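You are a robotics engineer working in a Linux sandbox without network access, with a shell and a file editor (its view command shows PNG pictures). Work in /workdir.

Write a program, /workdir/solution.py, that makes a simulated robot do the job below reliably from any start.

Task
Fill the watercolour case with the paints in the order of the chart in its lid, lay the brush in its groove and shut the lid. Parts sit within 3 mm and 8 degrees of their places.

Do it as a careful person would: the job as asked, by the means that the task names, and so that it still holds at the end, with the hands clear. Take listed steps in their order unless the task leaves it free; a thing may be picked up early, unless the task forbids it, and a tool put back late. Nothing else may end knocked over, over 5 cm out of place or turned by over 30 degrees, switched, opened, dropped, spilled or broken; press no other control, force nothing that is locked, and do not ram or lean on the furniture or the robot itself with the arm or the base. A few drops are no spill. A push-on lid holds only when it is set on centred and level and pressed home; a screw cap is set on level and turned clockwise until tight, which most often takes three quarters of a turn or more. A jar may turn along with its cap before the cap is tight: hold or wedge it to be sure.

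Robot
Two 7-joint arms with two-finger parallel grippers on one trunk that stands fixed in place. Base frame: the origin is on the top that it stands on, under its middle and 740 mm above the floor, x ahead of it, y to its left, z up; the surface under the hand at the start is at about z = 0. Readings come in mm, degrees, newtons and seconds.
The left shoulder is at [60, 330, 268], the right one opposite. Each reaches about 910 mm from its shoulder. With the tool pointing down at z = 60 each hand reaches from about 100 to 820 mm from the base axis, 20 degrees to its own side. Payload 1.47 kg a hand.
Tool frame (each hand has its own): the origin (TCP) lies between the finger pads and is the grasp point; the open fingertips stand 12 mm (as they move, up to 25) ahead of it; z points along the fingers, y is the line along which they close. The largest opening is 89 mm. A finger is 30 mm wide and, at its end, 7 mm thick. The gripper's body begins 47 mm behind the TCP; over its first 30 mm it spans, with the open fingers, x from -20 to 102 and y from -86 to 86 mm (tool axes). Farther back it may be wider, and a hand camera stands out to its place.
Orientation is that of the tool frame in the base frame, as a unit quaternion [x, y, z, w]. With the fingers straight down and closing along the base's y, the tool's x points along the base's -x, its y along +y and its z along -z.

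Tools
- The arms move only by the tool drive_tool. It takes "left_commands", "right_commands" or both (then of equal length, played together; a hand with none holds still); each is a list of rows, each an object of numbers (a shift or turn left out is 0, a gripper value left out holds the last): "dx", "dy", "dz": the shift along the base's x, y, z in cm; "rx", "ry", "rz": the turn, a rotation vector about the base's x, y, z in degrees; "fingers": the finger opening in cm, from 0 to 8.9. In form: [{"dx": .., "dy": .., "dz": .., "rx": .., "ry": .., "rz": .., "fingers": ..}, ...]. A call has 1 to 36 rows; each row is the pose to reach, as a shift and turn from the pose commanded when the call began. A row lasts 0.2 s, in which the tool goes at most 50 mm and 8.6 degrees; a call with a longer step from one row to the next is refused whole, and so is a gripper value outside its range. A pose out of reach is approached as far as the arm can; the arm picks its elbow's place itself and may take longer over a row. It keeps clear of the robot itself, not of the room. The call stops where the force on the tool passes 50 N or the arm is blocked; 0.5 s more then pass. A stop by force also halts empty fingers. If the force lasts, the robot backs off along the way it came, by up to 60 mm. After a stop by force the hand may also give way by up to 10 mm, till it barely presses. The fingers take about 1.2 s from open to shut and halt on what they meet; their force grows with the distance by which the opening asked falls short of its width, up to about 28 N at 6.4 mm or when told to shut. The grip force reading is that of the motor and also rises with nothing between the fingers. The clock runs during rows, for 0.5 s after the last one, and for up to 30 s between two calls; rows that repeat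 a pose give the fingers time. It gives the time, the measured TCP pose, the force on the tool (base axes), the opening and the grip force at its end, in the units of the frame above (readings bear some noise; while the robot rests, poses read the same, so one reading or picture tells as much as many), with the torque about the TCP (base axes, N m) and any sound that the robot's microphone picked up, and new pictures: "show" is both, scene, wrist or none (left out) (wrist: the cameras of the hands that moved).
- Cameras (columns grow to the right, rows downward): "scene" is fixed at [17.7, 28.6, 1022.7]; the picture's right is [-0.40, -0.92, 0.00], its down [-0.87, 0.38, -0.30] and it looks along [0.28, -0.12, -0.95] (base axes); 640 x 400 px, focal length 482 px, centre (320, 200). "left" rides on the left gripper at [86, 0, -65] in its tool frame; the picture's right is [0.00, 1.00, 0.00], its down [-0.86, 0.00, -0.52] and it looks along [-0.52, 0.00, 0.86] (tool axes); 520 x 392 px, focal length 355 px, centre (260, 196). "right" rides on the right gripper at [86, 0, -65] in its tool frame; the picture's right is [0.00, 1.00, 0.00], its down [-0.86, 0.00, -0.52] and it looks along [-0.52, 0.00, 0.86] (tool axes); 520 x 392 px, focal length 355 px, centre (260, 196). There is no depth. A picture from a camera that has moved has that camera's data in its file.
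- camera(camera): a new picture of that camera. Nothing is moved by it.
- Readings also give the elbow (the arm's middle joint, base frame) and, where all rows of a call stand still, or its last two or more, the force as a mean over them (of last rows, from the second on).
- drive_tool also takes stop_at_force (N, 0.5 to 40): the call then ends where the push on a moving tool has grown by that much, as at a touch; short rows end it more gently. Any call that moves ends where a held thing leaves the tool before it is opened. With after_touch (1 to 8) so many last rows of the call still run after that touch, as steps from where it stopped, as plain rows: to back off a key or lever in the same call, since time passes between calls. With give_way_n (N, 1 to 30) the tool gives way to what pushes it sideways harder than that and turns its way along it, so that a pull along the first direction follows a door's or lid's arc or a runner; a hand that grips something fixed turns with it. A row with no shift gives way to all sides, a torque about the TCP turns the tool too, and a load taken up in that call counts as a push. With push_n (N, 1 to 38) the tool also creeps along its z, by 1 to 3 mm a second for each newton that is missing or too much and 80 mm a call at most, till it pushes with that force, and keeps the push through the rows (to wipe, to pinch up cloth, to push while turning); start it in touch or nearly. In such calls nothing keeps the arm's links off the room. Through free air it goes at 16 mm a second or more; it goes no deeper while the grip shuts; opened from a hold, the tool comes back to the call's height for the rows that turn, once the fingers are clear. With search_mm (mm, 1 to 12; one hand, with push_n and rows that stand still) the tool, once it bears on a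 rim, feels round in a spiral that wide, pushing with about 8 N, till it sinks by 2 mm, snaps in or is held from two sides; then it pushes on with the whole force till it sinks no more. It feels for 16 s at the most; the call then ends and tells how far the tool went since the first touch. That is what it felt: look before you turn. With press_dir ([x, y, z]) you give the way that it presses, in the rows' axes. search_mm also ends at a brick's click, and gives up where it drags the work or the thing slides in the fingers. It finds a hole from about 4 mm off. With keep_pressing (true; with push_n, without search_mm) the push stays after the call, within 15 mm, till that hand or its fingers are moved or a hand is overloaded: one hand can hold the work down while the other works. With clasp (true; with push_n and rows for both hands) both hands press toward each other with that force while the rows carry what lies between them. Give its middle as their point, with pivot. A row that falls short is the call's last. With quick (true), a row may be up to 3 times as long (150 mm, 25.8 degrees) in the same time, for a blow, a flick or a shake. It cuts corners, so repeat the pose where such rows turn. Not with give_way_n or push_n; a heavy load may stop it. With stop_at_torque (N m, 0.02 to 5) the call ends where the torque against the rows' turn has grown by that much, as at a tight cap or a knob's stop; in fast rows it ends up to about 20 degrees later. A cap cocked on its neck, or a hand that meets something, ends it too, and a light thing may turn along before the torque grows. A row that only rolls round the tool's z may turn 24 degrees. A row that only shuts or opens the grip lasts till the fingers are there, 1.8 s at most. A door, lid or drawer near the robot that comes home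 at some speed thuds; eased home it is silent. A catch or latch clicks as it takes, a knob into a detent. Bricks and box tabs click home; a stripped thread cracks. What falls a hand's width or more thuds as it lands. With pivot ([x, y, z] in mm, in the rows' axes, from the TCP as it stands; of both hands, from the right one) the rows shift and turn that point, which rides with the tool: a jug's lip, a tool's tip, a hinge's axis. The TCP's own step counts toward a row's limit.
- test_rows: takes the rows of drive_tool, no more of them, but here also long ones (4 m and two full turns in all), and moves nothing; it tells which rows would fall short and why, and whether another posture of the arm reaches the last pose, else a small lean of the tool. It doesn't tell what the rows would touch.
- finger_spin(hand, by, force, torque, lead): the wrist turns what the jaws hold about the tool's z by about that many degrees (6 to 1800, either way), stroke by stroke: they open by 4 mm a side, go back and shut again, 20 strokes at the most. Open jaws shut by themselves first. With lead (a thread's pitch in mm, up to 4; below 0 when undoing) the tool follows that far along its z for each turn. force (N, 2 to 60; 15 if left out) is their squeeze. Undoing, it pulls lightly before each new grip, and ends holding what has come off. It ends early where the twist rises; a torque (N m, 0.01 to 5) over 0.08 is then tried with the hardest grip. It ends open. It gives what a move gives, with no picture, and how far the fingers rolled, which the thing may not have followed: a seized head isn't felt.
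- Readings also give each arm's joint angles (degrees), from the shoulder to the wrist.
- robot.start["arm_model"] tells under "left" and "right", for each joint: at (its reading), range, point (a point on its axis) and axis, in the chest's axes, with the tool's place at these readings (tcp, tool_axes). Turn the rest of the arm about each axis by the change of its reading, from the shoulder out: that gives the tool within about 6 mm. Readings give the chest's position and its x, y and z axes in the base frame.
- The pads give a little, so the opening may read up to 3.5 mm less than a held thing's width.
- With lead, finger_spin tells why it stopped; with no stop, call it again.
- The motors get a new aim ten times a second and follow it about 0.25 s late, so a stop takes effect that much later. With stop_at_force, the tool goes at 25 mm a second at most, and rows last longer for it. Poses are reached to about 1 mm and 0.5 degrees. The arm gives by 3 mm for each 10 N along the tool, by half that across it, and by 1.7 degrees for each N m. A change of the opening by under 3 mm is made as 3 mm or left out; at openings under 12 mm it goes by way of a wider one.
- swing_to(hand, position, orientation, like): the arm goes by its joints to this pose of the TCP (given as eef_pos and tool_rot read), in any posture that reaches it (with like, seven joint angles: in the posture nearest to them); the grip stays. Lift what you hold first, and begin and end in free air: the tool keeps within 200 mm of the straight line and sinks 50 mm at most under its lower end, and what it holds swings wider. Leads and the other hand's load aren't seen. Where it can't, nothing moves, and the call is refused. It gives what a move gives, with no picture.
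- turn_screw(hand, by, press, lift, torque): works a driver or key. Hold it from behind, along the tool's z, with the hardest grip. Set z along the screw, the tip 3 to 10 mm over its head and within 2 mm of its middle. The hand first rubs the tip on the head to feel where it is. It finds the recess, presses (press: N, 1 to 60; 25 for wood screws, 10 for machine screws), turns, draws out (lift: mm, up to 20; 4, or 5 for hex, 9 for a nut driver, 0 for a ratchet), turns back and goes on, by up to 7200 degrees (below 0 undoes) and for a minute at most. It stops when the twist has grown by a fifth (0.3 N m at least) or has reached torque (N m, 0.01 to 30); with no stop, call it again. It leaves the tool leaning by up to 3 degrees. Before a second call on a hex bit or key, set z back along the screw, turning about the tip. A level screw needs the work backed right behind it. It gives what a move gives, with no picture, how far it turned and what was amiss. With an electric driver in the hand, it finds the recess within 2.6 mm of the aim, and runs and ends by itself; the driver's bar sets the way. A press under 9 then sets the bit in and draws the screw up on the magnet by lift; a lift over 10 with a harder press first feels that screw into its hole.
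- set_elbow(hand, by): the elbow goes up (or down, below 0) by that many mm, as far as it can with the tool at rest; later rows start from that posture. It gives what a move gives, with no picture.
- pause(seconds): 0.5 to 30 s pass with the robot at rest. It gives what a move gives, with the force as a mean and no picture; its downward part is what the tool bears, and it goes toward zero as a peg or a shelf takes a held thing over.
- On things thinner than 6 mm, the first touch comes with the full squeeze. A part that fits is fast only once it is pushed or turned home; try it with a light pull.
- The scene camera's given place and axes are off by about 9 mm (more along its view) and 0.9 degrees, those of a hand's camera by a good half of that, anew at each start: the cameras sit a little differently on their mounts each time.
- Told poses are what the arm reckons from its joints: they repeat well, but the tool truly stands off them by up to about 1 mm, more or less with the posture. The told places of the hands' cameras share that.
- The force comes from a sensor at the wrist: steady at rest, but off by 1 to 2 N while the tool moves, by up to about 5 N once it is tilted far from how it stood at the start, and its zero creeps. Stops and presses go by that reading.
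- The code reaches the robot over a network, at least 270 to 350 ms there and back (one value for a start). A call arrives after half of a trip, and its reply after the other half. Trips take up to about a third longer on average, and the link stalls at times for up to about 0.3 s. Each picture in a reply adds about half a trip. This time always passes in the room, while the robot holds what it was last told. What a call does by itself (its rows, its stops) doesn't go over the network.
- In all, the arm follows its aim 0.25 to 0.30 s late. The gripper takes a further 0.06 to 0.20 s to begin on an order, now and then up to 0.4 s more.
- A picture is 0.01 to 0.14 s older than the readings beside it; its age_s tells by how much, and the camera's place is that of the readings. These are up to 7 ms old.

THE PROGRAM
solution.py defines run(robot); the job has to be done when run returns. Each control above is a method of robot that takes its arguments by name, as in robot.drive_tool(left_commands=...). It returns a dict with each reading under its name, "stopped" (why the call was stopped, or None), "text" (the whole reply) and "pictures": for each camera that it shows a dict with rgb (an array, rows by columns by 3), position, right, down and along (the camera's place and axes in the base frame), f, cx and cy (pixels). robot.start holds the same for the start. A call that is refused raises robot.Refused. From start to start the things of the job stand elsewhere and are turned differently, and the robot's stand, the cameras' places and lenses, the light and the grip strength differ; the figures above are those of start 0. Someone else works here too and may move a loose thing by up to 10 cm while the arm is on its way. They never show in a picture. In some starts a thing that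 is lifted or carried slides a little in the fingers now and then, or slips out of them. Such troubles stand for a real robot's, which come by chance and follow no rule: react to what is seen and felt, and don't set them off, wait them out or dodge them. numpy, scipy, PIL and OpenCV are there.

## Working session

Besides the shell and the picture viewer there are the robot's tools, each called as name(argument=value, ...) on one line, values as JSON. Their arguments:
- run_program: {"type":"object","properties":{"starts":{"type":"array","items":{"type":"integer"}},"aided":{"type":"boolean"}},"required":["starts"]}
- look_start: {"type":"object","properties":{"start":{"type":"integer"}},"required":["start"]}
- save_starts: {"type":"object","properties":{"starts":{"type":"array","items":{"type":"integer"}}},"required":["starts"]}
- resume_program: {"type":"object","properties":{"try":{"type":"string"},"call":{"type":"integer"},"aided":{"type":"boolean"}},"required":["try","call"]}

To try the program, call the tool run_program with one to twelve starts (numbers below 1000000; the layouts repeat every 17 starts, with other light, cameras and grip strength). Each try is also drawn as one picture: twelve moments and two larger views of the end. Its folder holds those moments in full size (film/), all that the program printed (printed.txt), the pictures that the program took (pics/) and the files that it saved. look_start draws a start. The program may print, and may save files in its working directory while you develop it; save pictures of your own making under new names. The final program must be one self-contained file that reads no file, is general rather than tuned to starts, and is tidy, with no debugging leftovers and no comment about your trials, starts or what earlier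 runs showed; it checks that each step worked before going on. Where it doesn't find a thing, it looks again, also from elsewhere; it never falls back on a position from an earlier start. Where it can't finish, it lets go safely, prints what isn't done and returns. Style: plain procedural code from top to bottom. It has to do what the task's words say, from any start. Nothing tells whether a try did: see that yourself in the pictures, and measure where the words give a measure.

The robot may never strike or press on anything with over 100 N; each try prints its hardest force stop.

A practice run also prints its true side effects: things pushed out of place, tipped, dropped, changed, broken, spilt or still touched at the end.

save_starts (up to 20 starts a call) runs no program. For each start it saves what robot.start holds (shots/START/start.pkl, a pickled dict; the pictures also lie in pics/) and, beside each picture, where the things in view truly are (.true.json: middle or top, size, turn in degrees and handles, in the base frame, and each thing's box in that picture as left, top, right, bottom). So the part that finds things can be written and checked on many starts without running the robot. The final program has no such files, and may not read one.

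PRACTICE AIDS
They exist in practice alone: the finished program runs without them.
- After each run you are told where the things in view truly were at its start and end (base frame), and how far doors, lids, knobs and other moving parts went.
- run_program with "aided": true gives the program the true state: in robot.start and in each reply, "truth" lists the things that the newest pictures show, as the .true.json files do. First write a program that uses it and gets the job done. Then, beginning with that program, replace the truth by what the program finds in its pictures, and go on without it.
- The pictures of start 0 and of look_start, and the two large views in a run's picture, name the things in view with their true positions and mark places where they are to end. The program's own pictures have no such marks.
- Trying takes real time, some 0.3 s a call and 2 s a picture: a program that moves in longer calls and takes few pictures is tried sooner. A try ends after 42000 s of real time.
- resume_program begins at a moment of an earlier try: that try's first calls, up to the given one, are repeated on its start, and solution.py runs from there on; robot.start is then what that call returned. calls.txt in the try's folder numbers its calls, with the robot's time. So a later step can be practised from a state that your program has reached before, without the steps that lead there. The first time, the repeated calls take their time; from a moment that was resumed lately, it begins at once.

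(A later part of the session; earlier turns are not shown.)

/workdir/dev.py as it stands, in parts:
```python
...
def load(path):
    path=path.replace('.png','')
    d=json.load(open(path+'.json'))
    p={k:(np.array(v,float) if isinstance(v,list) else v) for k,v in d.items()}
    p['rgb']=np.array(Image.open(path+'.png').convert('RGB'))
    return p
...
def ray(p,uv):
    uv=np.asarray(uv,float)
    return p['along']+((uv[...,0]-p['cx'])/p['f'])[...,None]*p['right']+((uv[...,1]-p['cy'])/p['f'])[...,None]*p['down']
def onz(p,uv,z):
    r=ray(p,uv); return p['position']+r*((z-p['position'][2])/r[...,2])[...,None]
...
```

```bash
cd /workdir; sed -n 358,418p job.py; cat runs/016_start13/solution.py; cat runs/016_start13/printed.txt | cut -c1-300; cat dev.py mont.py
```

```text
            for angle in (first, first + 180):
                to_cake = turn(Z * angle)[:, 0] @ pose[1][:, 2]
                rights = not is_upright(pose) and axis != 2 and to_cake > -0.5
                for lean in (-20, 0)[not rights:]:
                    tool = moved(pointing_down(pose[0], angle, lean), -Z * PAINT_GRIP)
                    grasps.append((not rights, axis, tool))
    return [grasp[1:] for grasp in sorted(grasps, key=lambda grasp: grasp[0])]


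def like_grasp(pose, tool):
    """Of the ways to take a paint, the one nearest to that tool pose."""
    return min(grasps_for(pose), key=lambda grasp: gap_between(grasp[1], tool)[1])


def pick_paint(k, pose, misses):
    """Take the paint for swatch k. Gives the hand and the grip; or None and the paint's pose if it is seen elsewhere."""
    swatch = STATE["chart"][k]
    grasps = [(axis, tool) for axis, tool in grasps_for(pose)
              if clears_lid([tool, moved(tool, -Z * 30)], PAINT[axis] + 12, 3)]
    skip = misses // 2 % max(len(grasps), 1)
    for hand, (axis, grasp) in [(h, g) for g in grasps[skip:] + grasps[:skip] for h in hands_for(pose[0])]:
        first = moved(pointing_down(pose[0] + Z * (PAINT_GRIP + 85), heading(grasp[1][:, 0])), -X * 40)
        if travel(hand, first, 110, opening=60, show=True):
            break
    else:
        give_up("paint %d lies out of reach" % (k + 1))
    views = [hand_view(hand)]
    seen = paint_in(views[0], k) or pose
    if apart(seen, pose) > 15 or seen[1][:, 2] @ pose[1][:, 2] < 0.5:
        return None, seen
    axis, grasp = like_grasp(seen, grasp)
    move(hand, moved(grasp, -Z * 32), opening=PAINT[axis] + 12, show=True)
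    views.append(hand_view(hand))
    lean = 1.5 if np.abs(seen[1][2]).max() > 0.997 else 10
    pose, share, _ = fit_pose(views, paint_edges(swatch), seen, [5, 5, 6, lean, lean, 3], (8, 4, 2))
    log("pick fit", pose[0], heading(pose[1][:, 0]), pose[1][2], share, likeness(views[1], pose, swatch))
    if share < 0.6 or likeness(views[1], pose, swatch) < 0.06:
        return None, paint_in(views[1], k)
    axis, grasp = like_grasp(pose, grasp)
    move(hand, moved(grasp, -Z * 14))
    left = feel_to(hand, grasp, 5)
    log("pick left", left)
    if left < 3.5 and grip_shut(hand, PAINT[axis]):
        return hand, grip_on(hand, pose, axis)
    grip_open(hand, PAINT[axis] + 12)
    lift(hand, 45)
    return None, None


def swing_of(grip):
    """How far the hand must lean for the paint in it to be upright."""
    up = grip[1][:, 2]
    return (np.degrees(np.arctan2(up[0], -up[2])) + 135) % 360 - 135 if abs(up[1]) < 0.5 else 0.0


def fits_well(grip):
    """Whether a paint held like this can go into a well: by its ends, and about upright."""
    return abs(grip[1][1, 1]) > 0.9 and abs(swing_of(grip)) < 18


def measure_grip(view, swatch, grip):
"""Fill the watercolour case in the order of its chart, lay the brush in its groove and shut the lid.

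Lengths are in mm and angles in degrees. A pose is (origin, rotation matrix) in the base frame.
Case frame: origin in the middle of the tray's face, x along the row of wells, y toward the hinge.
Paint frame: origin in its middle, x across, y along, z out of the cake.
Brush frame: origin in its middle, x toward the tip.
"""
import cv2
import numpy as np
from scipy.ndimage import gaussian_filter1d, map_coordinates
from scipy.optimize import least_squares, linear_sum_assignment
from scipy.spatial.transform import Rotation

X, Y, Z = np.eye(3)
HANDS = ("left", "right")
OTHER, SIDE = dict(zip(HANDS, HANDS[::-1])), dict(zip(HANDS, (1, -1)))
POINT_DOWN = np.diag([1.0, -1.0, -1.0])  # from a thing's frame to the tool that holds it from above

MOUNT = np.array([86.0, 0.0, -65.0]), np.array([[0, -0.8555, -0.5178], [1, 0, 0], [0, -0.5178, 0.8555]])

BOARD_TOP = 9.0
TRAY_TOP = 25.0
TRAY = np.array([210.4, 98.3])
WELL = np.array([21.4, 33.4])
WELL_DEPTH = 5.0
WELLS = np.array([[26.0 * (k - 3), 11.0, 0.0] for k in range(7)])
GROOVE = np.array([154.5, 13.6])
GROOVE_AT = np.array([0.0, -31.0, 0.0])
HINGE = np.array([0.0, 51.0, 0.0])
LID_LENGTH, LID_THICKNESS, LID_OPEN = 100.0, 24.0, 112.0
PAINT = np.array([20.0, 32.0, 15.0])
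CAKE = np.array([17.6, 29.6])
LABEL = np.array([27.95, 9.0])
RIM_Z, CAKE_Z = 6.4, 7.2
BRUSH_LENGTH, BRUSH_RADIUS = 150.0, 5.9
FERRULE_X, HAIR_X, HAIR_RADIUS = 30.0, 54.3, 3.8
TEAL, GOLD, BRISTLE = np.array([0.1, 0.45, 0.45]), np.array([0.8, 0.6, 0.2]), np.array([0.35, 0.18, 0.08])

PAINT_GRIP, BRUSH_GRIP = 24.0, 21.5  # how far the TCP stands above the middle of what it holds
BRUSH_HOLD_X = -14.0
PAINT_SEATS = [(well + Z * (PAINT[2] / 2 - WELL_DEPTH), np.eye(3)) for well in WELLS]
BRUSH_SEAT = GROOVE_AT + Z * 0.4, np.eye(3)
MATCH = 3.0  # the largest colour_gap at which a paint can be a swatch's

STATE = {}


# ---------------------------------------------------------------- geometry

def turn(vector):
    return Rotation.from_rotvec(vector, degrees=True).as_matrix()


def turn_of(matrix):
    return Rotation.from_matrix(matrix).as_rotvec(degrees=True)


def unit(v):
    return v / np.maximum(np.linalg.norm(v, axis=-1, keepdims=True), 1e-9)


def heading(axis):
    return np.degrees(np.arctan2(axis[1], axis[0]))


def to_base(pose, points):
    return np.asarray(points, float) @ pose[1].T + pose[0]


def to_local(pose, points):
    return (np.asarray(points, float) - pose[0]) @ pose[1]


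def nudge(pose, step, axes=np.eye(3)):
    """The pose shifted by step[:3] and turned about its origin by step[3:], both in the given axes."""
    return pose[0] + axes @ step[:3], turn(axes @ step[3:6]) @ pose[1]


def compose(a, b):
    return to_base(a, b[0]), a[1] @ b[1]


def relative(a, b):
    """Pose b in the frame of pose a."""
    return to_local(a, b[0]), a[1].T @ b[1]


def moved(pose, shift):
    """The pose shifted along its own axes."""
    return to_base(pose, shift), pose[1]


def raised(pose, by):
    return pose[0] + Z * by, pose[1]


def at_height(pose, z):
    return raised(pose, z - pose[0][2])


def gap_between(a, b):
    return np.linalg.norm(a[0] - b[0]), np.linalg.norm(turn_of(a[1] @ b[1].T))


def apart(a, b):
    """The level distance between two poses."""
    return np.linalg.norm((a[0] - b[0])[:2])


def tip_reach(opening):
    """How far the fingertips stand ahead of the TCP."""
    return np.interp(opening, [0, 20, 32, 44, 60, 75, 89], [25, 25.3, 24.9, 23.8, 21.2, 17.2, 12])


# ---------------------------------------------------------------- pictures

def tool_pose(reply, hand):
    return np.array(reply[hand + "_eef_pos"], float), Rotation.from_quat(reply[hand + "_tool_rot"]).as_matrix()


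def lens_axes(picture):
    return Rotation.from_matrix(np.array([picture[k] for k in ("right", "down", "along")]).T).as_matrix()


def view_of(reply, camera):
    picture = reply["pictures"][camera]
    view = {"camera": camera, "rgb": np.asarray(picture["rgb"], np.float32)[..., :3], "f": picture["f"],
            "centre": np.array([picture["cx"], picture["cy"]]) - 0.5}
    view["grey"] = view["rgb"].mean(2)
    if camera in HANDS:
        axes = lens_axes(picture) @ MOUNT[1].T
        view["tool"] = np.array(reply[camera + "_eef_pos"], float), axes
        view["opening"] = reply[camera + "_width"]
    else:
        view["eye"] = np.array(picture["position"], float), lens_axes(picture)
    return view


def eye_of(view, mount=None):
    if "eye" in view:
        return view["eye"]
    mount = mount or STATE[view["camera"]]["mount"]
    return to_base(view["tool"], mount[0]), view["tool"][1] @ mount[1]


def project(view, points, mount=None):
    q = to_local(eye_of(view, mount), points)
    return view["f"] * q[..., :2] / np.maximum(q[..., 2:], 1e-3) + view["centre"]


def on_level(view, pixels, z):
    """The points at height z that the pixels show."""
    origin, axes = eye_of(view)
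    flat = (np.asarray(pixels, float) - view["centre"]) / view["f"]
    rays = flat @ axes[:, :2].T + axes[:, 2]
    return origin + rays * (z - origin[2]) / np.minimum(rays[..., 2:], -1e-3)


def sample(image, pixels):
    if image.ndim == 3:
        return np.stack([sample(image[..., c], pixels) for c in range(3)], -1)
    return map_coordinates(image, [pixels[..., 1], pixels[..., 0]], order=1, mode="nearest")


def behind_box(view, points, pose, low, high):
    """Which points a box hides from the camera."""
    start = to_local(pose, eye_of(view)[0])
    way = to_local(pose, points) - start
    way = np.where(np.abs(way) < 1e-9, 1e-9, way)
    a, b = (np.asarray(low) - start) / way, (np.asarray(high) - start) / way
    enter, leave = np.minimum(a, b).max(-1), np.maximum(a, b).min(-1)
    return (enter < leave) & (enter < 1) & (leave > 0)


def in_sight(view, points, boxes=(), margin=2.0):
    """Which points lie in the picture, hidden neither by the fingers nor by the boxes."""
    pixels = project(view, points)
    seen = (pixels > 3).all(-1) & (pixels < np.array(view["rgb"].shape[1::-1]) - 4).all(-1)
    boxes = list(boxes)
    if "tool" in view:
        inner, tip = view["opening"] / 2 - margin, tip_reach(view["opening"]) + margin
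        for side in (1, -1):
            for thick, end in ((9, tip), (16, tip - 9), (45, tip - 45)):
                near, far = sorted((side * inner, side * (inner + thick + 2 * margin)))
                boxes.append((view["tool"], (-16 - margin, near, -60), (16 + margin, far, end)))
    for box in boxes:
        seen &= ~behind_box(view, points, *box)
    return seen


# ---------------------------------------------------------------- fitting outlines to edges

def outline(centre, a, b, size, spacing=2.5, corner=1.5):
    """Points on a rectangle spanned by a and b, with their tangents and outward normals."""
    rows = []
    for across, along, width, length in ((a, b, size[0], size[1]), (b, a, size[1], size[0])):
        steps = np.linspace(corner - length / 2, length / 2 - corner, max(3, int(length / spacing)))
        rows += [(centre + s * across * width / 2 + t * along, along, s * across) for s in (1, -1) for t in steps]
    return np.array(rows)


def find_edges(view, image, pose, marks, reach):
    """Along each mark's normal, the place within reach (pixels) where the image rises most."""
    points = to_base(pose, marks[:, 0])
    pixels = project(view, points)
    tangent = unit(project(view, points + 0.1 * marks[:, 1] @ pose[1].T) - pixels)
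    normal = tangent[:, ::-1] * [1, -1]
    outward = project(view, points + 0.1 * marks[:, 2] @ pose[1].T) - pixels
    normal *= np.sign((normal * outward).sum(1))[:, None]
    steps = np.arange(-reach - 2, reach + 2.01, 0.5)
    line = pixels[:, None] + steps[:, None] * normal[:, None]
    profile = np.mean([sample(image, line + t * tangent[:, None]) for t in (-2, -1, 0, 1, 2)], axis=0)
    slope = 2 * gaussian_filter1d(profile, 1.4, axis=1, order=1, mode="nearest")
    k = (slope * np.exp(-0.3 * (steps / reach) ** 2))[:, 4:-4].argmax(1) + 4
    before, peak, after = (slope[np.arange(len(k)), k + d] for d in (-1, 0, 1))
    offset = steps[k] + np.clip(0.25 * (before - after) / np.minimum(before - 2 * peak + after, -1e-6), -0.5, 0.5)
    found = (peak > 0.8 + 0.025 * sample(view["grey"], pixels)) & (peak >= 0.95 * np.maximum(before, after))
    return {"view": view, "points": marks[found, 0], "pixels": (pixels + offset[:, None] * normal)[found],
            "normals": normal[found], "sought": len(marks)}


def misfit(edges, pose, mount=None):
    return ((project(edges["view"], to_base(pose, edges["points"]), mount) - edges["pixels"]) * edges["normals"]).sum(1)


def robust_solve(residuals, spread, softness, start=None):
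    """Minimise the residuals, heeding outliers little; spread is how far each unknown may be expected from zero."""
    spread = np.asarray(spread, float)
    x = np.zeros(len(spread)) if start is None else start.copy()
    for _ in range(6):
        r = residuals(x)
        jacobian = np.stack([(residuals(x + 1e-3 * e) - r) / 1e-3 for e in np.eye(len(x))], 1)
        weighted = jacobian.T / (1 + (r / softness) ** 2) / (2 * softness) ** 2
        step = np.linalg.solve(weighted @ jacobian + np.diag(spread ** -2.0), -weighted @ r - x / spread ** 2)
        x += step
        if np.abs(step).max() < 0.01:
            break
    return x


def fit_pose(views, edges_of, guess, spread, reaches, axes=np.eye(3), halo=0.3):
    """Fit a thing's pose to its edges in the views; also gives the share and the number of marks that fit.

    spread is how far off the guess may be, along and about the axes; halo is how far (pixels) blur may swell it.
    """
    pose, solved = guess, np.zeros(7)
    for reach in reaches:
        found = [e for view in views for e in edges_of(view, pose, reach)]
        if sum(len(e["points"]) for e in found) < 8:
            return guess, 0.0, 0

        def residuals(x):
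            return np.concatenate([misfit(e, nudge(guess, x, axes)) + x[6] for e in found])

        solved = robust_solve(residuals, np.r_[spread, halo], max(0.3, reach / 5), solved)
        pose = nudge(guess, solved, axes)
    good = int((np.abs(residuals(solved)) < 0.9).sum())
    return pose, good / sum(e["sought"] for e in found), good


def plan_of(view, z, cell):
    """A grid over the table at height z, the picture laid out on it, and which cells the camera sees."""
    plan = np.stack(np.broadcast_arrays(np.arange(20, 640, cell)[None], np.arange(-700, 700, cell)[:, None], z), -1)
    image = cv2.remap(view["rgb"], project(view, plan).astype(np.float32), None, cv2.INTER_LINEAR)
    return plan, image, cv2.erode(in_sight(view, plan).astype(np.uint8), np.ones((5, 5)))


def cover(points, centre, size, cell):
    """How much of the cell at each point a rectangle covers."""
    return np.clip((np.asarray(size) / 2 - np.abs(points - np.asarray(centre)[:2])).min(-1) / cell + 0.5, 0, 1)


def best_match(plan, feature, pattern_of, radius, headings):
    """The score and pose of the best match of a turned pattern in a plan."""
    cell = plan[0, 1, 0] - plan[0, 0, 0]
    half = int(radius / cell)
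    span = np.arange(-half, half + 1) * cell
    patch = np.stack(np.broadcast_arrays(span[None], span[:, None], 0.0), -1)
    feature = np.pad(feature.astype(np.float32), half)
    best = -1.0, None
    for angle in headings:
        pattern, mask = (a.astype(np.float32) for a in pattern_of((patch @ turn(Z * angle))[..., :2], cell))
        energy = np.maximum(cv2.matchTemplate(feature ** 2, mask, cv2.TM_CCORR), 0) + 0.02 * mask.sum()
        score = cv2.matchTemplate(feature, pattern, cv2.TM_CCORR) / np.sqrt(energy * (pattern ** 2).sum())
        _, top, _, (col, row) = cv2.minMaxLoc(score)
        if top > best[0]:
            best = top, (plan[row, col].copy(), turn(Z * angle))
    return best


def bare_spot(view, near):
    """A place near a point with nothing on or round it."""
    smooth = cv2.medianBlur(view["rgb"].astype(np.uint8), 5)
    plan, image, seen = plan_of(dict(view, rgb=smooth), BOARD_TOP, 2.0)
    bare = seen * (np.abs(contrast(image.max(2))) < 0.4) * ~behind_box(view, plan, *lid_box(STATE["case"], 20))
< truncated lines 357-1092 >
...at, spread, (5, 3, 2))
    offset, angle = relative(seat, pose)[0], gap_between(seat, pose)[1]
    gap = min(colour_gap(colour_of(view, pose), swatch) for view in views)
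    log("sits", k, offset, turn_of(relative(seat, pose)[1]), share, gap)
    return share > 0.7 and np.abs(offset).max() < 2.0 and angle < 6 and gap < MATCH + 0.5


def lower_into_well(hand, target, search):
    """Lower the held paint till it bears. True if it went to the bottom of the well."""
    move(hand, raised(target, 8))
    feel_to(hand, raised(target, -3), 5, stride=1.5)
    log("INSERT", to_local((target[0], STATE["case"][1]), tool_now(hand)[0]), STATE["reply"][hand + "_force"])
    if search and holds(hand) and tool_now(hand)[0][2] > target[0][2] + 1.5:
        drive(hand, [STATE[hand]["aim"]] * 2, [None] * 2, push_n=4, search_mm=2, press_dir=[0, 0, -1])
        log("SEARCH", to_local((target[0], STATE["case"][1]), tool_now(hand)[0]), STATE["reply"][hand + "_force"])
    return tool_now(hand)[0][2] < target[0][2] + 1.5


def place_paint(hand, k, grip):
    """Set the held paint into well k. True if it is seen to sit there; else it is put down, or it has fallen."""
    swatch = STATE["chart"][k]
    if grip[1][0, 0] < 0:
        grip = grip[0], grip[1] @ turn(Z * 180)
    for attempt in range(7):
        if not fits_well(grip):
            break
        over = raised(tool_for(compose(STATE["case"], PAINT_SEATS[k]), grip), 18)
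        if not travel(hand, over, 82, show=True) or not holds(hand):
            break
        view = hand_view(hand)
        measured, case = measure_grip(view, swatch, grip), track_case(view)
        if not measured:
            break
        grip = measured
        if not case:
            view_case(hand)
            continue
        target = tool_for(compose(case, PAINT_SEATS[k]), grip)
        if apart(target, over) < 8 and fits_well(grip) and lower_into_well(hand, target, attempt >= 2):
            grip_open(hand, 38)
            lift(hand, 45, show=True)
            view = hand_view(hand)
            STATE["filled"].add(k)
            if paint_sits([view], k, track_case(view) or case):
                return True
            STATE["filled"].discard(k)
            return False
    if holds(hand):
        set_down(hand, np.clip(swing_of(grip), -20, 58))
    return False


def fill_well(k):
    pose, misses = STATE["places"].pop(k, None), 0
    near = compose(STATE["case"], PAINT_SEATS[k])[0]
    for _ in range(14):
        pose = pose or hunt(lambda view: paint_in(view, k), near, "paint %d" % (k + 1), aslant=True)
        hand, result = pick_paint(k, pose, misses)
        if not hand:
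            near, pose, misses = pose[0], result, misses + (result is None)
        elif place_paint(hand, k, result):
            return
        else:
            near, pose, misses = to_base(tool_now(hand), Z * 45), None, 0
    give_up("paint %d could not be set in" % (k + 1))


# ---------------------------------------------------------------- the brush into its groove

def brush_grasp(pose):
    return pointing_down(to_base(pose, X * BRUSH_HOLD_X) + Z * BRUSH_GRIP, heading(pose[1][:, 0]))


def pick_brush(pose):
    """Take the brush by its handle. Gives the hand and the grip; or None and its pose if it is seen elsewhere."""
    for hand in hands_for(pose[0]):
        if travel(hand, moved(brush_grasp(pose), (25, 35, -100)), 110, opening=70, show=True):
            break
    else:
        give_up("the brush lies out of reach")
    views = [hand_view(hand)]
    seen = spot_brush(views[0], STATE["case"]) or pose
    if apart(seen, pose) > 15 or gap_between(brush_grasp(seen), brush_grasp(pose))[1] > 25:
        return None, seen
    move(hand, moved(brush_grasp(seen), (10, -15, -45)), opening=60, show=True)
    views.append(hand_view(hand))
    pose, share, count = fit_pose(views, brush_edges, seen, [5, 5, 10, 1e-3, 4, 3], (14, 8, 4, 2), seen[1], halo=1.0)
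    log("brush fit", pose[0], heading(pose[1][:, 0]), pose[1][2, 0] * 57.3, share, count)
    if share < 0.6:
        return None, None
    grasp = brush_grasp(pose)
    move(hand, raised(grasp, 16), opening=26)
    left = feel_to(hand, grasp, 5)
    log("brush left", left)
    if left < 3.5 and grip_shut(hand, 2 * BRUSH_RADIUS):
        return hand, grip_on(hand, pose, 1)
    grip_open(hand, 26)
    lift(hand, 45)
    return None, None


def measure_brush(view, grip):
    """Where the held brush sits between the fingers."""
    tool, best = view["tool"], (0.0, grip)
    for swing in (0, 8, -8, 16, -16, 26, -26):
        guess = compose(tool, compose((Z * BRUSH_GRIP, turn(Y * swing)), (grip[0] - Z * BRUSH_GRIP, grip[1])))
        pose, share, count = fit_pose([view], brush_edges, guess, [6, 0.5, 1.5, 1e-3, 4, 0.3], (20, 12, 6, 3, 2),
                                      tool[1], halo=1.0)
        log("brush grip", relative(tool, pose)[0], turn_of(relative(tool, pose)[1] @ POINT_DOWN), share, count)
        best = max(best, (share, relative(tool, pose)), key=lambda fit: fit[0])
        if share > 0.55:
            break
    return best[1] if best[0] > 0.4 else grip


def brush_sits(views, case):
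    """Whether the views show the brush down in its groove."""
    seat = compose(case, BRUSH_SEAT)
    spread = [5, 3, 0.3, 1e-3, 0.3, 2] if len(views) == 1 else [5, 3, 3, 1e-3, 3, 2]
    pose, share, _ = fit_pose(views, brush_edges, seat, spread, (8, 4, 2), seat[1], halo=1.0)
    offset = np.abs(relative(seat, pose)[0])
    log("brush sits", relative(seat, pose)[0], turn_of(relative(seat, pose)[1]), share)
    return share > 0.55 and (offset < [2.8, 2.0, 1.5]).all() and gap_between(seat, pose)[1] < 1.5


def place_brush(hand, grip):
    """Lay the held brush into its groove. True if it is seen to lie there."""
    for _ in range(4):
        over = raised(tool_for(compose(STATE["case"], BRUSH_SEAT), grip), 22)
        if not travel(hand, over, 90, show=True) or not holds(hand):
            break
        view = hand_view(hand)
        grip, case = measure_brush(view, grip), track_case(view)
        if not case:
            view_case(hand)
            continue
        target = tool_for(compose(case, BRUSH_SEAT), grip)
        if apart(target, over) < 6 and gap_between(target, over)[1] < 4:
            move(hand, raised(target, 10))
            log("brush in", feel_to(hand, target, 3, stride=1.5))
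            lift(hand, 0.7)
            grip_open(hand, 19)
            lift(hand, 45)
            STATE["brush_laid"] = True
            view = view_case(hand)
            STATE["brush_laid"] = brush_sits([view], STATE["case"])
            return STATE["brush_laid"]
    if holds(hand):
        set_down(hand, 0)
    return False


def lay_brush(pose):
    near = STATE["case"][0]
    for _ in range(10):
        pose = pose or hunt(lambda view: spot_brush(view, STATE["case"]), near, "the brush")
        hand, result = pick_brush(pose)
        if not hand:
            near, pose = pose[0], result
        elif place_brush(hand, result):
            return
        else:
            near, pose = tool_now(hand)[0], None
    give_up("the brush could not be laid in")


def check_tray(hand):
    """Look at the filled tray from two sides, and set right whatever does not sit in its place."""
    for _ in range(3):
        views = [view_case(hand, angle) for angle in (-180, -90)]
        case = fit_pose(views, case_edges, STATE["case"], [2, 2, 1, 0.15, 0.15, 1], (3, 2))[0]
        amiss = [k for k in range(len(WELLS)) if not paint_sits(views, k, case)]
        STATE["brush_laid"] = brush_sits(views, case)
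        if not amiss and STATE["brush_laid"]:
            return
        for k in amiss:
            STATE["filled"].discard(k)
            fill_well(k)
        if not STATE["brush_laid"]:
            lay_brush(None)
    give_up("not everything sits in its place")


# ---------------------------------------------------------------- the lid

def astride_lid(case, angle):
    """The tool pose and opening with one finger under the lid's free edge and the other loosely behind it."""
    lean = np.clip(90 - angle, -15, 35)
    slant = np.radians(abs(90 - angle - lean))
    opening = LID_THICKNESS / np.cos(slant) + 12 * np.tan(slant) + 9
    axes = case[1] @ turn(X * lean) @ POINT_DOWN
    edge = to_base(lid_pose(case, angle), (0, -LID_LENGTH - 1, 0))
    slack, depth = np.interp(angle, [40, 90], [0.5, 4]), np.interp(angle, [10, 60], [10, 14])
    return (edge - axes @ [0, opening / 2 - slack, tip_reach(opening) - depth], axes), opening


def ease_lid_down(hand):
    """Draw the lid forward and lower it on a finger, then slip the finger out."""
    poses, openings = zip(*[astride_lid(STATE["case"], angle) for angle in np.linspace(LID_OPEN, 9, 36)])
    if not travel(hand, moved(poses[0], -Z * 35), 170, opening=openings[0] + 10):
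        return
    can_reach(hand, *poses[::5])
    if feel_to(hand, poses[0], 4, opening=openings[0] + 6) < 4:
        log("arc", drive(hand, poses, openings, stop_at_force=20), STATE["reply"][hand + "_force"])
        move(hand, moved(STATE[hand]["aim"], Y * 10), stride=1.0)
    back = moved(STATE[hand]["aim"], -Z * 40)
    move(hand, back, raised(back, 25))


def press_lid(hand):
    """Press on the lid's top. True if it stands at the height of a shut lid."""
    case = STATE["case"]
    top = pointing_down(to_base(case, (0, -28, LID_THICKNESS + tip_reach(20))), heading(case[1][:, 0]))
    travel(hand, raised(top, 25), 100, opening=20)
    feel_to(hand, raised(top, -12), 8, stride=2.5)
    height = tool_now(hand)[0][2] - top[0][2]
    log("lid top", height, STATE["reply"][hand + "_force"])
    lift(hand, 60, show=True)
    return -9 < height < 1


# ---------------------------------------------------------------- the job

def left_to_do():
    things = ["paint %d" % (k + 1) for k in range(len(WELLS)) if k not in STATE["filled"]]
    return ", ".join(things + ["the brush"] * (not STATE["brush_laid"]) + ["the lid"])


def run(robot):
    STATE.clear()
    STATE.update(robot=robot, reply=robot.start, filled=set(), brush_laid=False)
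    for hand in HANDS:
        STATE[hand] = {"mount": MOUNT, "white": np.ones(3, np.float32), "aim": tool_now(hand), "parked": True,
                       "posture": list(robot.start[hand + "_joint angles"]), "load": None}
    try:
        search_case("left")
        charts = [read_chart(study_case(hand), STATE["case"]) for hand in HANDS]
        STATE["chart"] = np.mean(charts, 0)
        log("chart", STATE["chart"].T)
        brush = survey()
        for k in range(len(WELLS)):
            fill_well(k)
        lay_brush(brush)
        far_hand = "left" if STATE["case"][0][1] < 0 else "right"  # the nearer arm cannot fold up enough
        check_tray(far_hand)
        for hand in (far_hand, far_hand, OTHER[far_hand]):
            ease_lid_down(hand)
            if press_lid(hand):
                break
            view_case(hand)
        else:
            give_up("the lid would not shut")
    except (RuntimeError, robot.Refused) as trouble:
        print("Stopped: %s. Not done: %s." % (trouble, left_to_do()))
    for hand in HANDS:
        if holds(hand):
            set_down(hand, 0)
        park(hand)

def log(*a): pass
def run(robot):
    STATE.update(robot=robot, reply=robot.start)
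    for hand in HANDS:
        STATE[hand] = {"aim": tool_now(hand)}
    move("right", pointing_down((250, -600, 300), -140))
    move("left", pointing_down((400, -50, 330), -100))
    for ang, lean in ((-100, -45), (-100, -70), (-60, -70), (-130, -70)):
        move("left", pointing_down((400, -50, 380), ang, lean), show=True)
        print(STATE["reply"]["left_joint angles"], STATE["reply"]["left_elbow"], STATE["reply"]["stopped"])
[64.6, 51.7, -3.3, 21.8, -36.5, 138.2, -59.4] [175.1, 94.1, 409.2] None
[66.0, 52.9, -5.9, 21.8, -37.6, 139.0, -61.3] [173.0, 90.0, 402.9] None
[66.0, 52.8, -5.8, 21.8, -37.6, 139.0, -61.2] [173.0, 90.0, 402.9] None
[74.8, 25.8, -1.3, 79.2, -59.3, 114.5, -62.0] [107.0, 162.0, 508.8] None
import json, numpy as np, cv2
from PIL import Image
def load(path):
    path=path.replace('.png','')
    d=json.load(open(path+'.json'))
    p={k:(np.array(v,float) if isinstance(v,list) else v) for k,v in d.items()}
    p['rgb']=np.array(Image.open(path+'.png').convert('RGB'))
    return p
def proj(p,P):
    d=np.asarray(P,float)-p['position']
    z=d@p['along']
    return np.stack([p['cx']+p['f']*(d@p['right'])/z,p['cy']+p['f']*(d@p['down'])/z],-1)
def ray(p,uv):
    uv=np.asarray(uv,float)
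    return p['along']+((uv[...,0]-p['cx'])/p['f'])[...,None]*p['right']+((uv[...,1]-p['cy'])/p['f'])[...,None]*p['down']
def onz(p,uv,z):
    r=ray(p,uv); return p['position']+r*((z-p['position'][2])/r[...,2])[...,None]
def ortho(p,o,eu,ev,ur,vr,s,off=-0.5):
    u=np.arange(ur[0],ur[1],s); v=np.arange(vr[0],vr[1],s)
    P=np.asarray(o,float)+u[None,:,None]*np.asarray(eu)+v[:,None,None]*np.asarray(ev)
    uv=(proj(p,P)+off).astype(np.float32)
    return cv2.remap(p['rgb'],uv[...,0],uv[...,1],cv2.INTER_CUBIC)
def grid(im,ur,vr,s,step=10):
    im=im.copy()
    for u in range(int(np.ceil(ur[0]/step))*step,int(ur[1]),step):
        x=int(round((u-ur[0])/s)); cv2.line(im,(x,0),(x,8),(0,255,0),1); cv2.putText(im,str(u),(x-8,20),0,0.3,(0,255,0))
    for v in range(int(np.ceil(vr[0]/step))*step,int(vr[1]),step):
        y=int(round((v-vr[0])/s)); cv2.line(im,(0,y),(8,y),(0,255,0),1); cv2.putText(im,str(v),(10,y+3),0,0.3,(0,255,0))
    return im
import pickle
def loadlog(run):
    import glob
    L=pickle.load(open(glob.glob(f'runs/{run}*')[0]+'/log.pkl','rb'))
    for e in L:
        for p in e['st']['pictures'].values():
            if p['rgb'].ndim<3: p['rgb']=cv2.imdecode(p['rgb'],-1)
    return L
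def montage(ims,cols,out,sc=1.0,labels=None,gamma=1.0):
    ims=[np.ascontiguousarray(((i/255.)**gamma*255).astype(np.uint8)) for i in ims]
    ims=[cv2.resize(i,None,fx=sc,fy=sc,interpolation=cv2.INTER_CUBIC if sc>1 else cv2.INTER_AREA) for i in ims]
    w=max(i.shape[1] for i in ims);h=max(i.shape[0] for i in ims)
    W=np.zeros((h*((len(ims)+cols-1)//cols),w*cols,3),np.uint8)
    for k,i in enumerate(ims):
        if labels: cv2.putText(i,str(labels[k]),(3,14),0,0.45,(0,255,0))
        W[(k//cols)*h:(k//cols)*h+i.shape[0],(k%cols)*w:(k%cols)*w+i.shape[1]]=i
    Image.fromarray(W).save(out)
import sys
from PIL import Image, ImageDraw
# usage: mont.py out cols scale rot files...
out, cols, sc, rot = sys.argv[1], int(sys.argv[2]), float(sys.argv[3]), int(sys.argv[4])
ims=[]
for f in sys.argv[5:]:
    im=Image.open(f).convert('RGB').rotate(rot,expand=True)
    im=im.resize((int(im.width*sc),int(im.height*sc)),Image.LANCZOS)
    ImageDraw.Draw(im).text((3,3),'/'.join(f.split('/')[-3:]).replace('/pics',''),fill=(255,255,0))
    ims.append(im)
w=max(i.width for i in ims);h=max(i.height for i in ims)
W=Image.new('RGB',(w*cols,h*((len(ims)+cols-1)//cols)))
for k,i in enumerate(ims): W.paste(i,((k%cols)*w,(k//cols)*h))
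W.save(out)
```

```bash
cd /workdir; python3 mont.py v/m.png 2 1.3 0 runs/016_start13/pics/00[3567]_left.png
```

```text
(no output)
```

View /workdir/v/m.png

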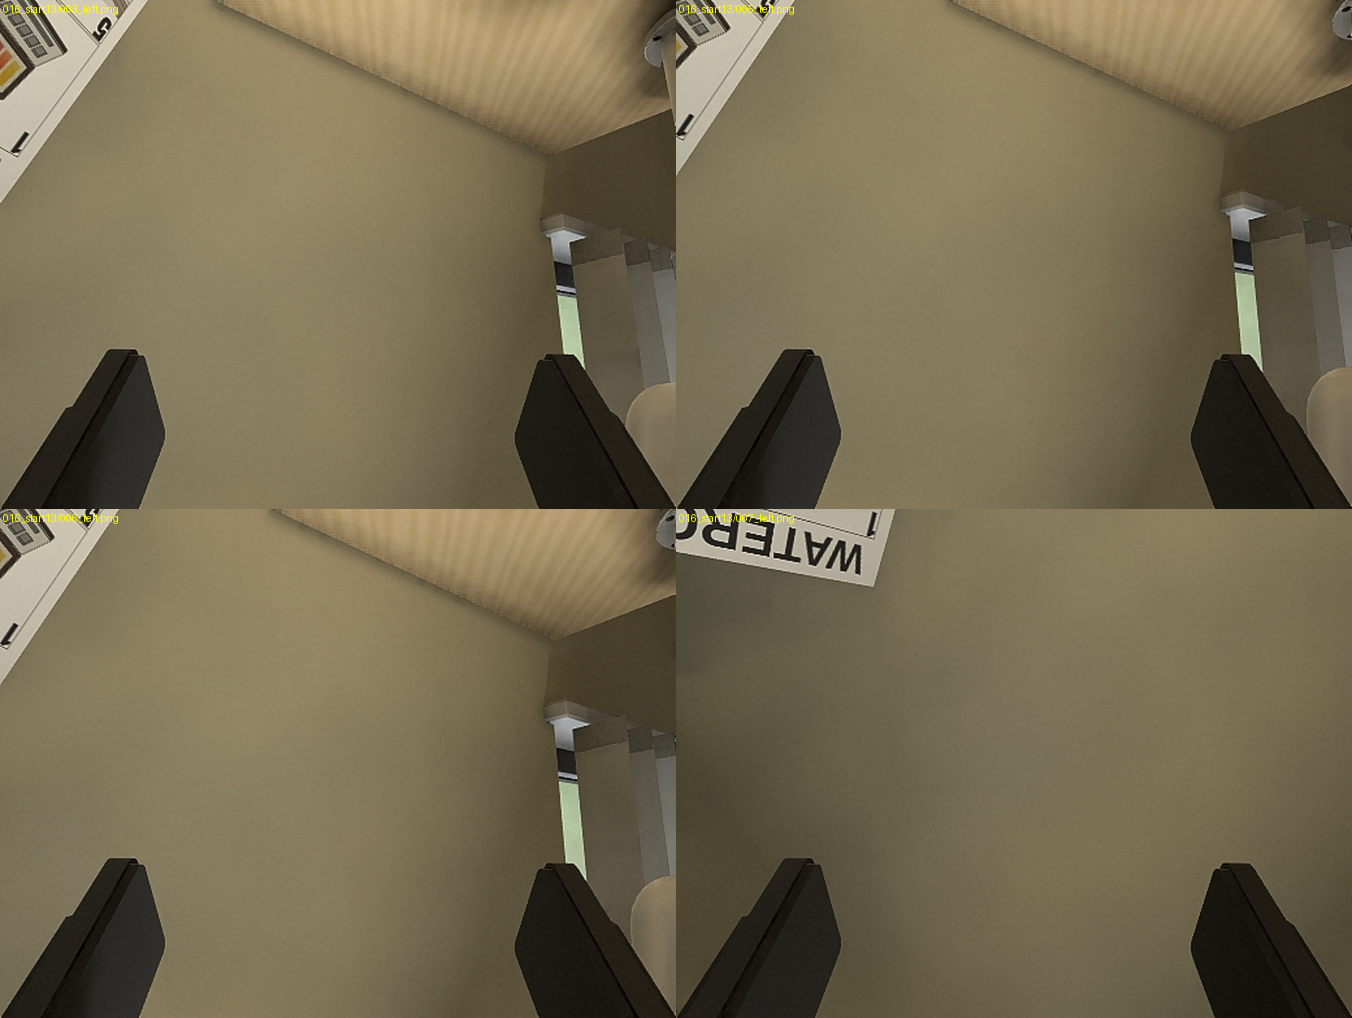

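```bash
cd /workdir; cat > t13.py <<'E'
from dev import *
np.set_printoptions(precision=0,suppress=True)
p=load('runs/016_start13/pics/003_left')
print(p['position'],p['along']*100)
for name,uv in dict(corner=(550,153),edge1=(220,3),edge2=(675,109)).items():
    print(name,onz(p,np.array(uv)/1.3,0))
c=onz(p,np.array((550,153))/1.3,0); e=onz(p,np.array((675,109))/1.3,0)
d=(e-c)/np.linalg.norm(e-c); n=np.array([-d[1],d[0],0]); print(d*100,n*100)
for name,uv in dict(sill0=(541,218),sillfront=(565,216),vane=(575,250),vanetop=(590,400),v2=(660,250)).items():
    r=ray(p,np.array(uv)/1.3); t=((c-p['position'])@n)/(r@n); print(name,p['position']+t*r)
E
python3 t13.py; ls runs/006_start13; cat runs/006_start13/printed.txt | tail -20 | cut -c1-300; python3 - <<'E'
import pickle
s=pickle.load(open('/workdir/shots/13/start.pkl','rb'))
import json
print(json.dumps(s['arm_model'])[:3000])
for k in range(17):
    s=pickle.load(open(f'/workdir/shots/{k}/start.pkl','rb'))
    print(k,s['left_eef_pos'],s['left_joint angles'],s['left_elbow'],s['right_eef_pos'],s['right_joint angles'],s['right_elbow'])
E
```

```text
[ 380. -154.  363.] [ 17.  95. -24.]
corner [149. 633.   0.]
edge1 [567. 212.   0.]
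edge2 [  7. 518.   0.]
[-78. -63.   0.] [ 63. -78.   0.]
sill0 [171. 651. 111.]
sillfront [140. 626. 118.]
vane [133. 620. 178.]
vanetop [139. 625. 408.]
v2 [ 45. 549. 200.]
calls.txt
film
film.png
log.pkl
log.txt
pics
printed.txt
solution.py
{"left": {"at": [42.69, 5.42, 7.41, 98.73, -0.74, 75.9, -129.73], "range": [[-175.0, 175.0], [-116.0, 118.0], [-175.0, 175.0], [-3.0, 181.0], [-175.0, 175.0], [-95.0, 178.0], [-175.0, 175.0]], "point": [[60.0, 330.0, 0.0], [60.0, 330.0, 0.0], [80.3, 311.2, 291.7], [113.8, 271.1, 286.8], [339.1, 1.8, 278.5], [339.1, 1.8, 278.5], [387.7, -56.6, 181.5]], "axis": [[0.0, 0.0, -1.0], [0.678, 0.735, 0.0], [-0.0694, 0.0641, -0.9955], [0.7668, 0.6418, -0.0122], [-0.6202, 0.7456, 0.2436], [0.7688, 0.6395, 0.0003], [-0.0002, -0.0002, 1.0]], "slides": [false, false, false, false, false, false, false], "tcp": [387.8, -56.5, 31.7], "tool_axes": [[-1.0, -0.0003, -0.0002], [-0.0003, 1.0, 0.0002], [0.0002, 0.0002, -1.0]]}, "right": {"at": [-73.24, -14.85, 1.41, 124.24, 0.4, 70.58, 108.07], "range": [[-175.0, 175.0], [-116.0, 118.0], [-175.0, 175.0], [-3.0, 181.0], [-175.0, 175.0], [-95.0, 178.0], [-175.0, 175.0]], "point": [[60.0, -330.0, 0.0], [60.0, -330.0, 0.0], [38.3, -258.1, 283.3], [54.2, -306.3, 296.7], [162.5, -637.9, 256.1], [162.5, -637.9, 256.1], [186.0, -710.2, 159.1]], "axis": [[0.0, 0.0, 1.0], [0.9575, 0.2884, 0.0], [-0.0739, 0.2454, 0.9666], [0.9504, 0.3111, -0.0063], [0.2915, -0.8971, -0.332], [0.9511, 0.3089, 0.0003], [0.0004, -0.0003, -1.0]], "slides": [false, false, false, false, false, false, false], "tcp": [186.1, -710.2, 9.3], "tool_axes": [[-1.0, 0.0013, -0.0004], [0.0013, 1.0, -0.0003], [0.0004, -0.0003, -1.0]]}}
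0 [461.4, -37.9, 252.6] [35.2, 13.7, 8.3, 95.9, -2.1, 70.6, -136.1] [152.9, 254.9, 540.0] [364.5, -539.1, 356.5] [-55.0, -21.7, 16.2, 116.4, 6.1, 84.7, 139.7] [36.8, -271.0, 558.9]
1 [386.4, -62.4, 327.8] [43.8, 6.2, 6.8, 93.1, -0.7, 80.7, -129.2] [115.9, 268.0, 554.1] [332.7, -417.9, 352.5] [-51.4, -41.1, 21.7, 128.5, 14.1, 90.5, 145.5] [-21.9, -196.1, 521.0]
2 [460.7, -40.7, 252.9] [29.3, 14.3, 15.3, 95.5, -3.9, 70.7, -134.6] [158.9, 259.1, 540.1] [404.3, -512.0, 266.5] [-66.3, -20.4, 33.8, 127.3, 11.9, 70.4, 141.7] [62.1, -261.9, 558.0]
3 [461.3, -34.0, 227.9] [22.5, 14.5, 22.0, 100.1, -5.7, 66.2, -133.6] [164.0, 265.9, 539.8] [440.9, -485.2, 339.2] [-78.6, -20.8, 46.9, 112.0, 15.1, 82.8, 144.4] [84.1, -254.1, 555.0]
4 [454.0, -88.3, 294.9] [40.9, 19.7, 7.4, 80.7, -2.5, 79.8, -131.8] [167.0, 227.8, 525.9] [356.7, -452.9, 357.1] [-57.8, -34.4, 24.8, 123.3, 13.4, 88.4, 142.7] [11.0, -212.1, 537.0]
5 [455.0, -84.4, 255.7] [38.9, 19.5, 9.0, 87.5, -3.1, 73.3, -131.6] [168.9, 230.9, 526.8] [394.7, -537.3, 322.8] [-60.2, -18.5, 24.1, 118.3, 7.6, 78.7, 141.3] [55.1, -278.0, 561.1]
6 [462.2, -25.0, 339.9] [38.2, 11.9, 3.8, 83.8, -0.7, 84.2, -138.1] [145.9, 257.9, 543.9] [393.5, -504.2, 257.5] [-63.4, -22.6, 31.4, 130.9, 12.4, 69.2, 141.6] [51.9, -254.0, 556.0]
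7 [385.3, -67.3, 337.8] [44.4, 7.0, 6.8, 90.6, -0.8, 82.4, -128.8] [118.0, 264.2, 553.1] [417.4, -496.4, 302.8] [-63.8, -20.1, 33.3, 121.2, 11.0, 76.1, 145.1] [59.0, -264.1, 558.0]
8 [461.8, -8.9, 323.9] [27.6, 9.6, 14.0, 89.8, -2.3, 80.9, -138.4] [142.1, 273.0, 547.9] [411.2, -492.9, 290.2] [-64.2, -21.9, 33.6, 124.4, 12.3, 74.4, 144.1] [55.9, -256.0, 556.0]
9 [455.2, -82.6, 267.9] [41.8, 19.0, 5.5, 86.1, -1.8, 75.1, -132.6] [164.8, 230.0, 527.9] [356.2, -532.3, 336.2] [-54.0, -24.2, 15.6, 121.7, 6.4, 81.9, 139.5] [28.0, -262.0, 555.9]
10 [462.3, -19.8, 344.5] [26.3, 11.7, 17.0, 83.9, -3.4, 84.8, -136.7] [149.9, 267.9, 545.0] [363.4, -556.5, 290.6] [-52.0, -19.9, 13.2, 126.1, 4.6, 73.4, 139.1] [37.9, -281.9, 561.2]
11 [462.6, -15.4, 259.4] [28.0, 10.9, 13.9, 98.7, -2.7, 70.8, -137.4] [146.9, 269.1, 546.0] [352.5, -503.1, 357.6] [-60.1, -29.2, 21.7, 120.7, 10.4, 86.7, 138.4] [27.0, -232.9, 547.9]
12 [534.3, -20.8, 264.1] [20.3, 24.2, 21.1, 80.7, -8.7, 76.7, -138.2] [207.9, 255.2, 515.1] [363.5, -527.7, 319.3] [-60.6, -24.9, 22.2, 124.1, 9.3, 79.4, 138.0] [37.9, -250.8, 554.1]
13 [387.7, -56.6, 299.7] [42.7, 5.4, 7.4, 98.7, -0.7, 75.9, -129.7] [114.0, 271.1, 554.9] [185.8, -710.4, 277.4] [-73.2, -14.8, 1.4, 124.2, 0.4, 70.6, 108.1] [54.0, -306.1, 565.1]
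14 [462.6, -12.5, 335.7] [27.7, 10.3, 14.4, 87.0, -2.5, 82.8, -137.9] [144.9, 271.1, 546.9] [306.6, -422.5, 257.3] [-56.6, -49.7, 26.8, 147.3, 20.4, 79.8, 137.7] [-26.9, -156.1, 492.9]
15 [419.6, 196.6, 282.4] [72.0, -26.6, -43.2, 125.9, -18.5, 74.8, -143.1] [63.9, 433.1, 547.1] [424.7, -183.5, 303.5] [65.8, -21.7, -37.1, 121.3, -13.2, 76.7, -146.2] [60.0, -406.1, 555.9]
16 [408.7, 217.3, 324.0] [70.6, -30.9, -40.4, 121.9, -19.7, 83.2, -143.1] [54.0, 451.0, 540.2] [370.3, -125.5, 350.3] [57.1, -21.9, -19.0, 117.2, -7.0, 83.7, -139.8] [40.1, -392.0, 558.0]
```

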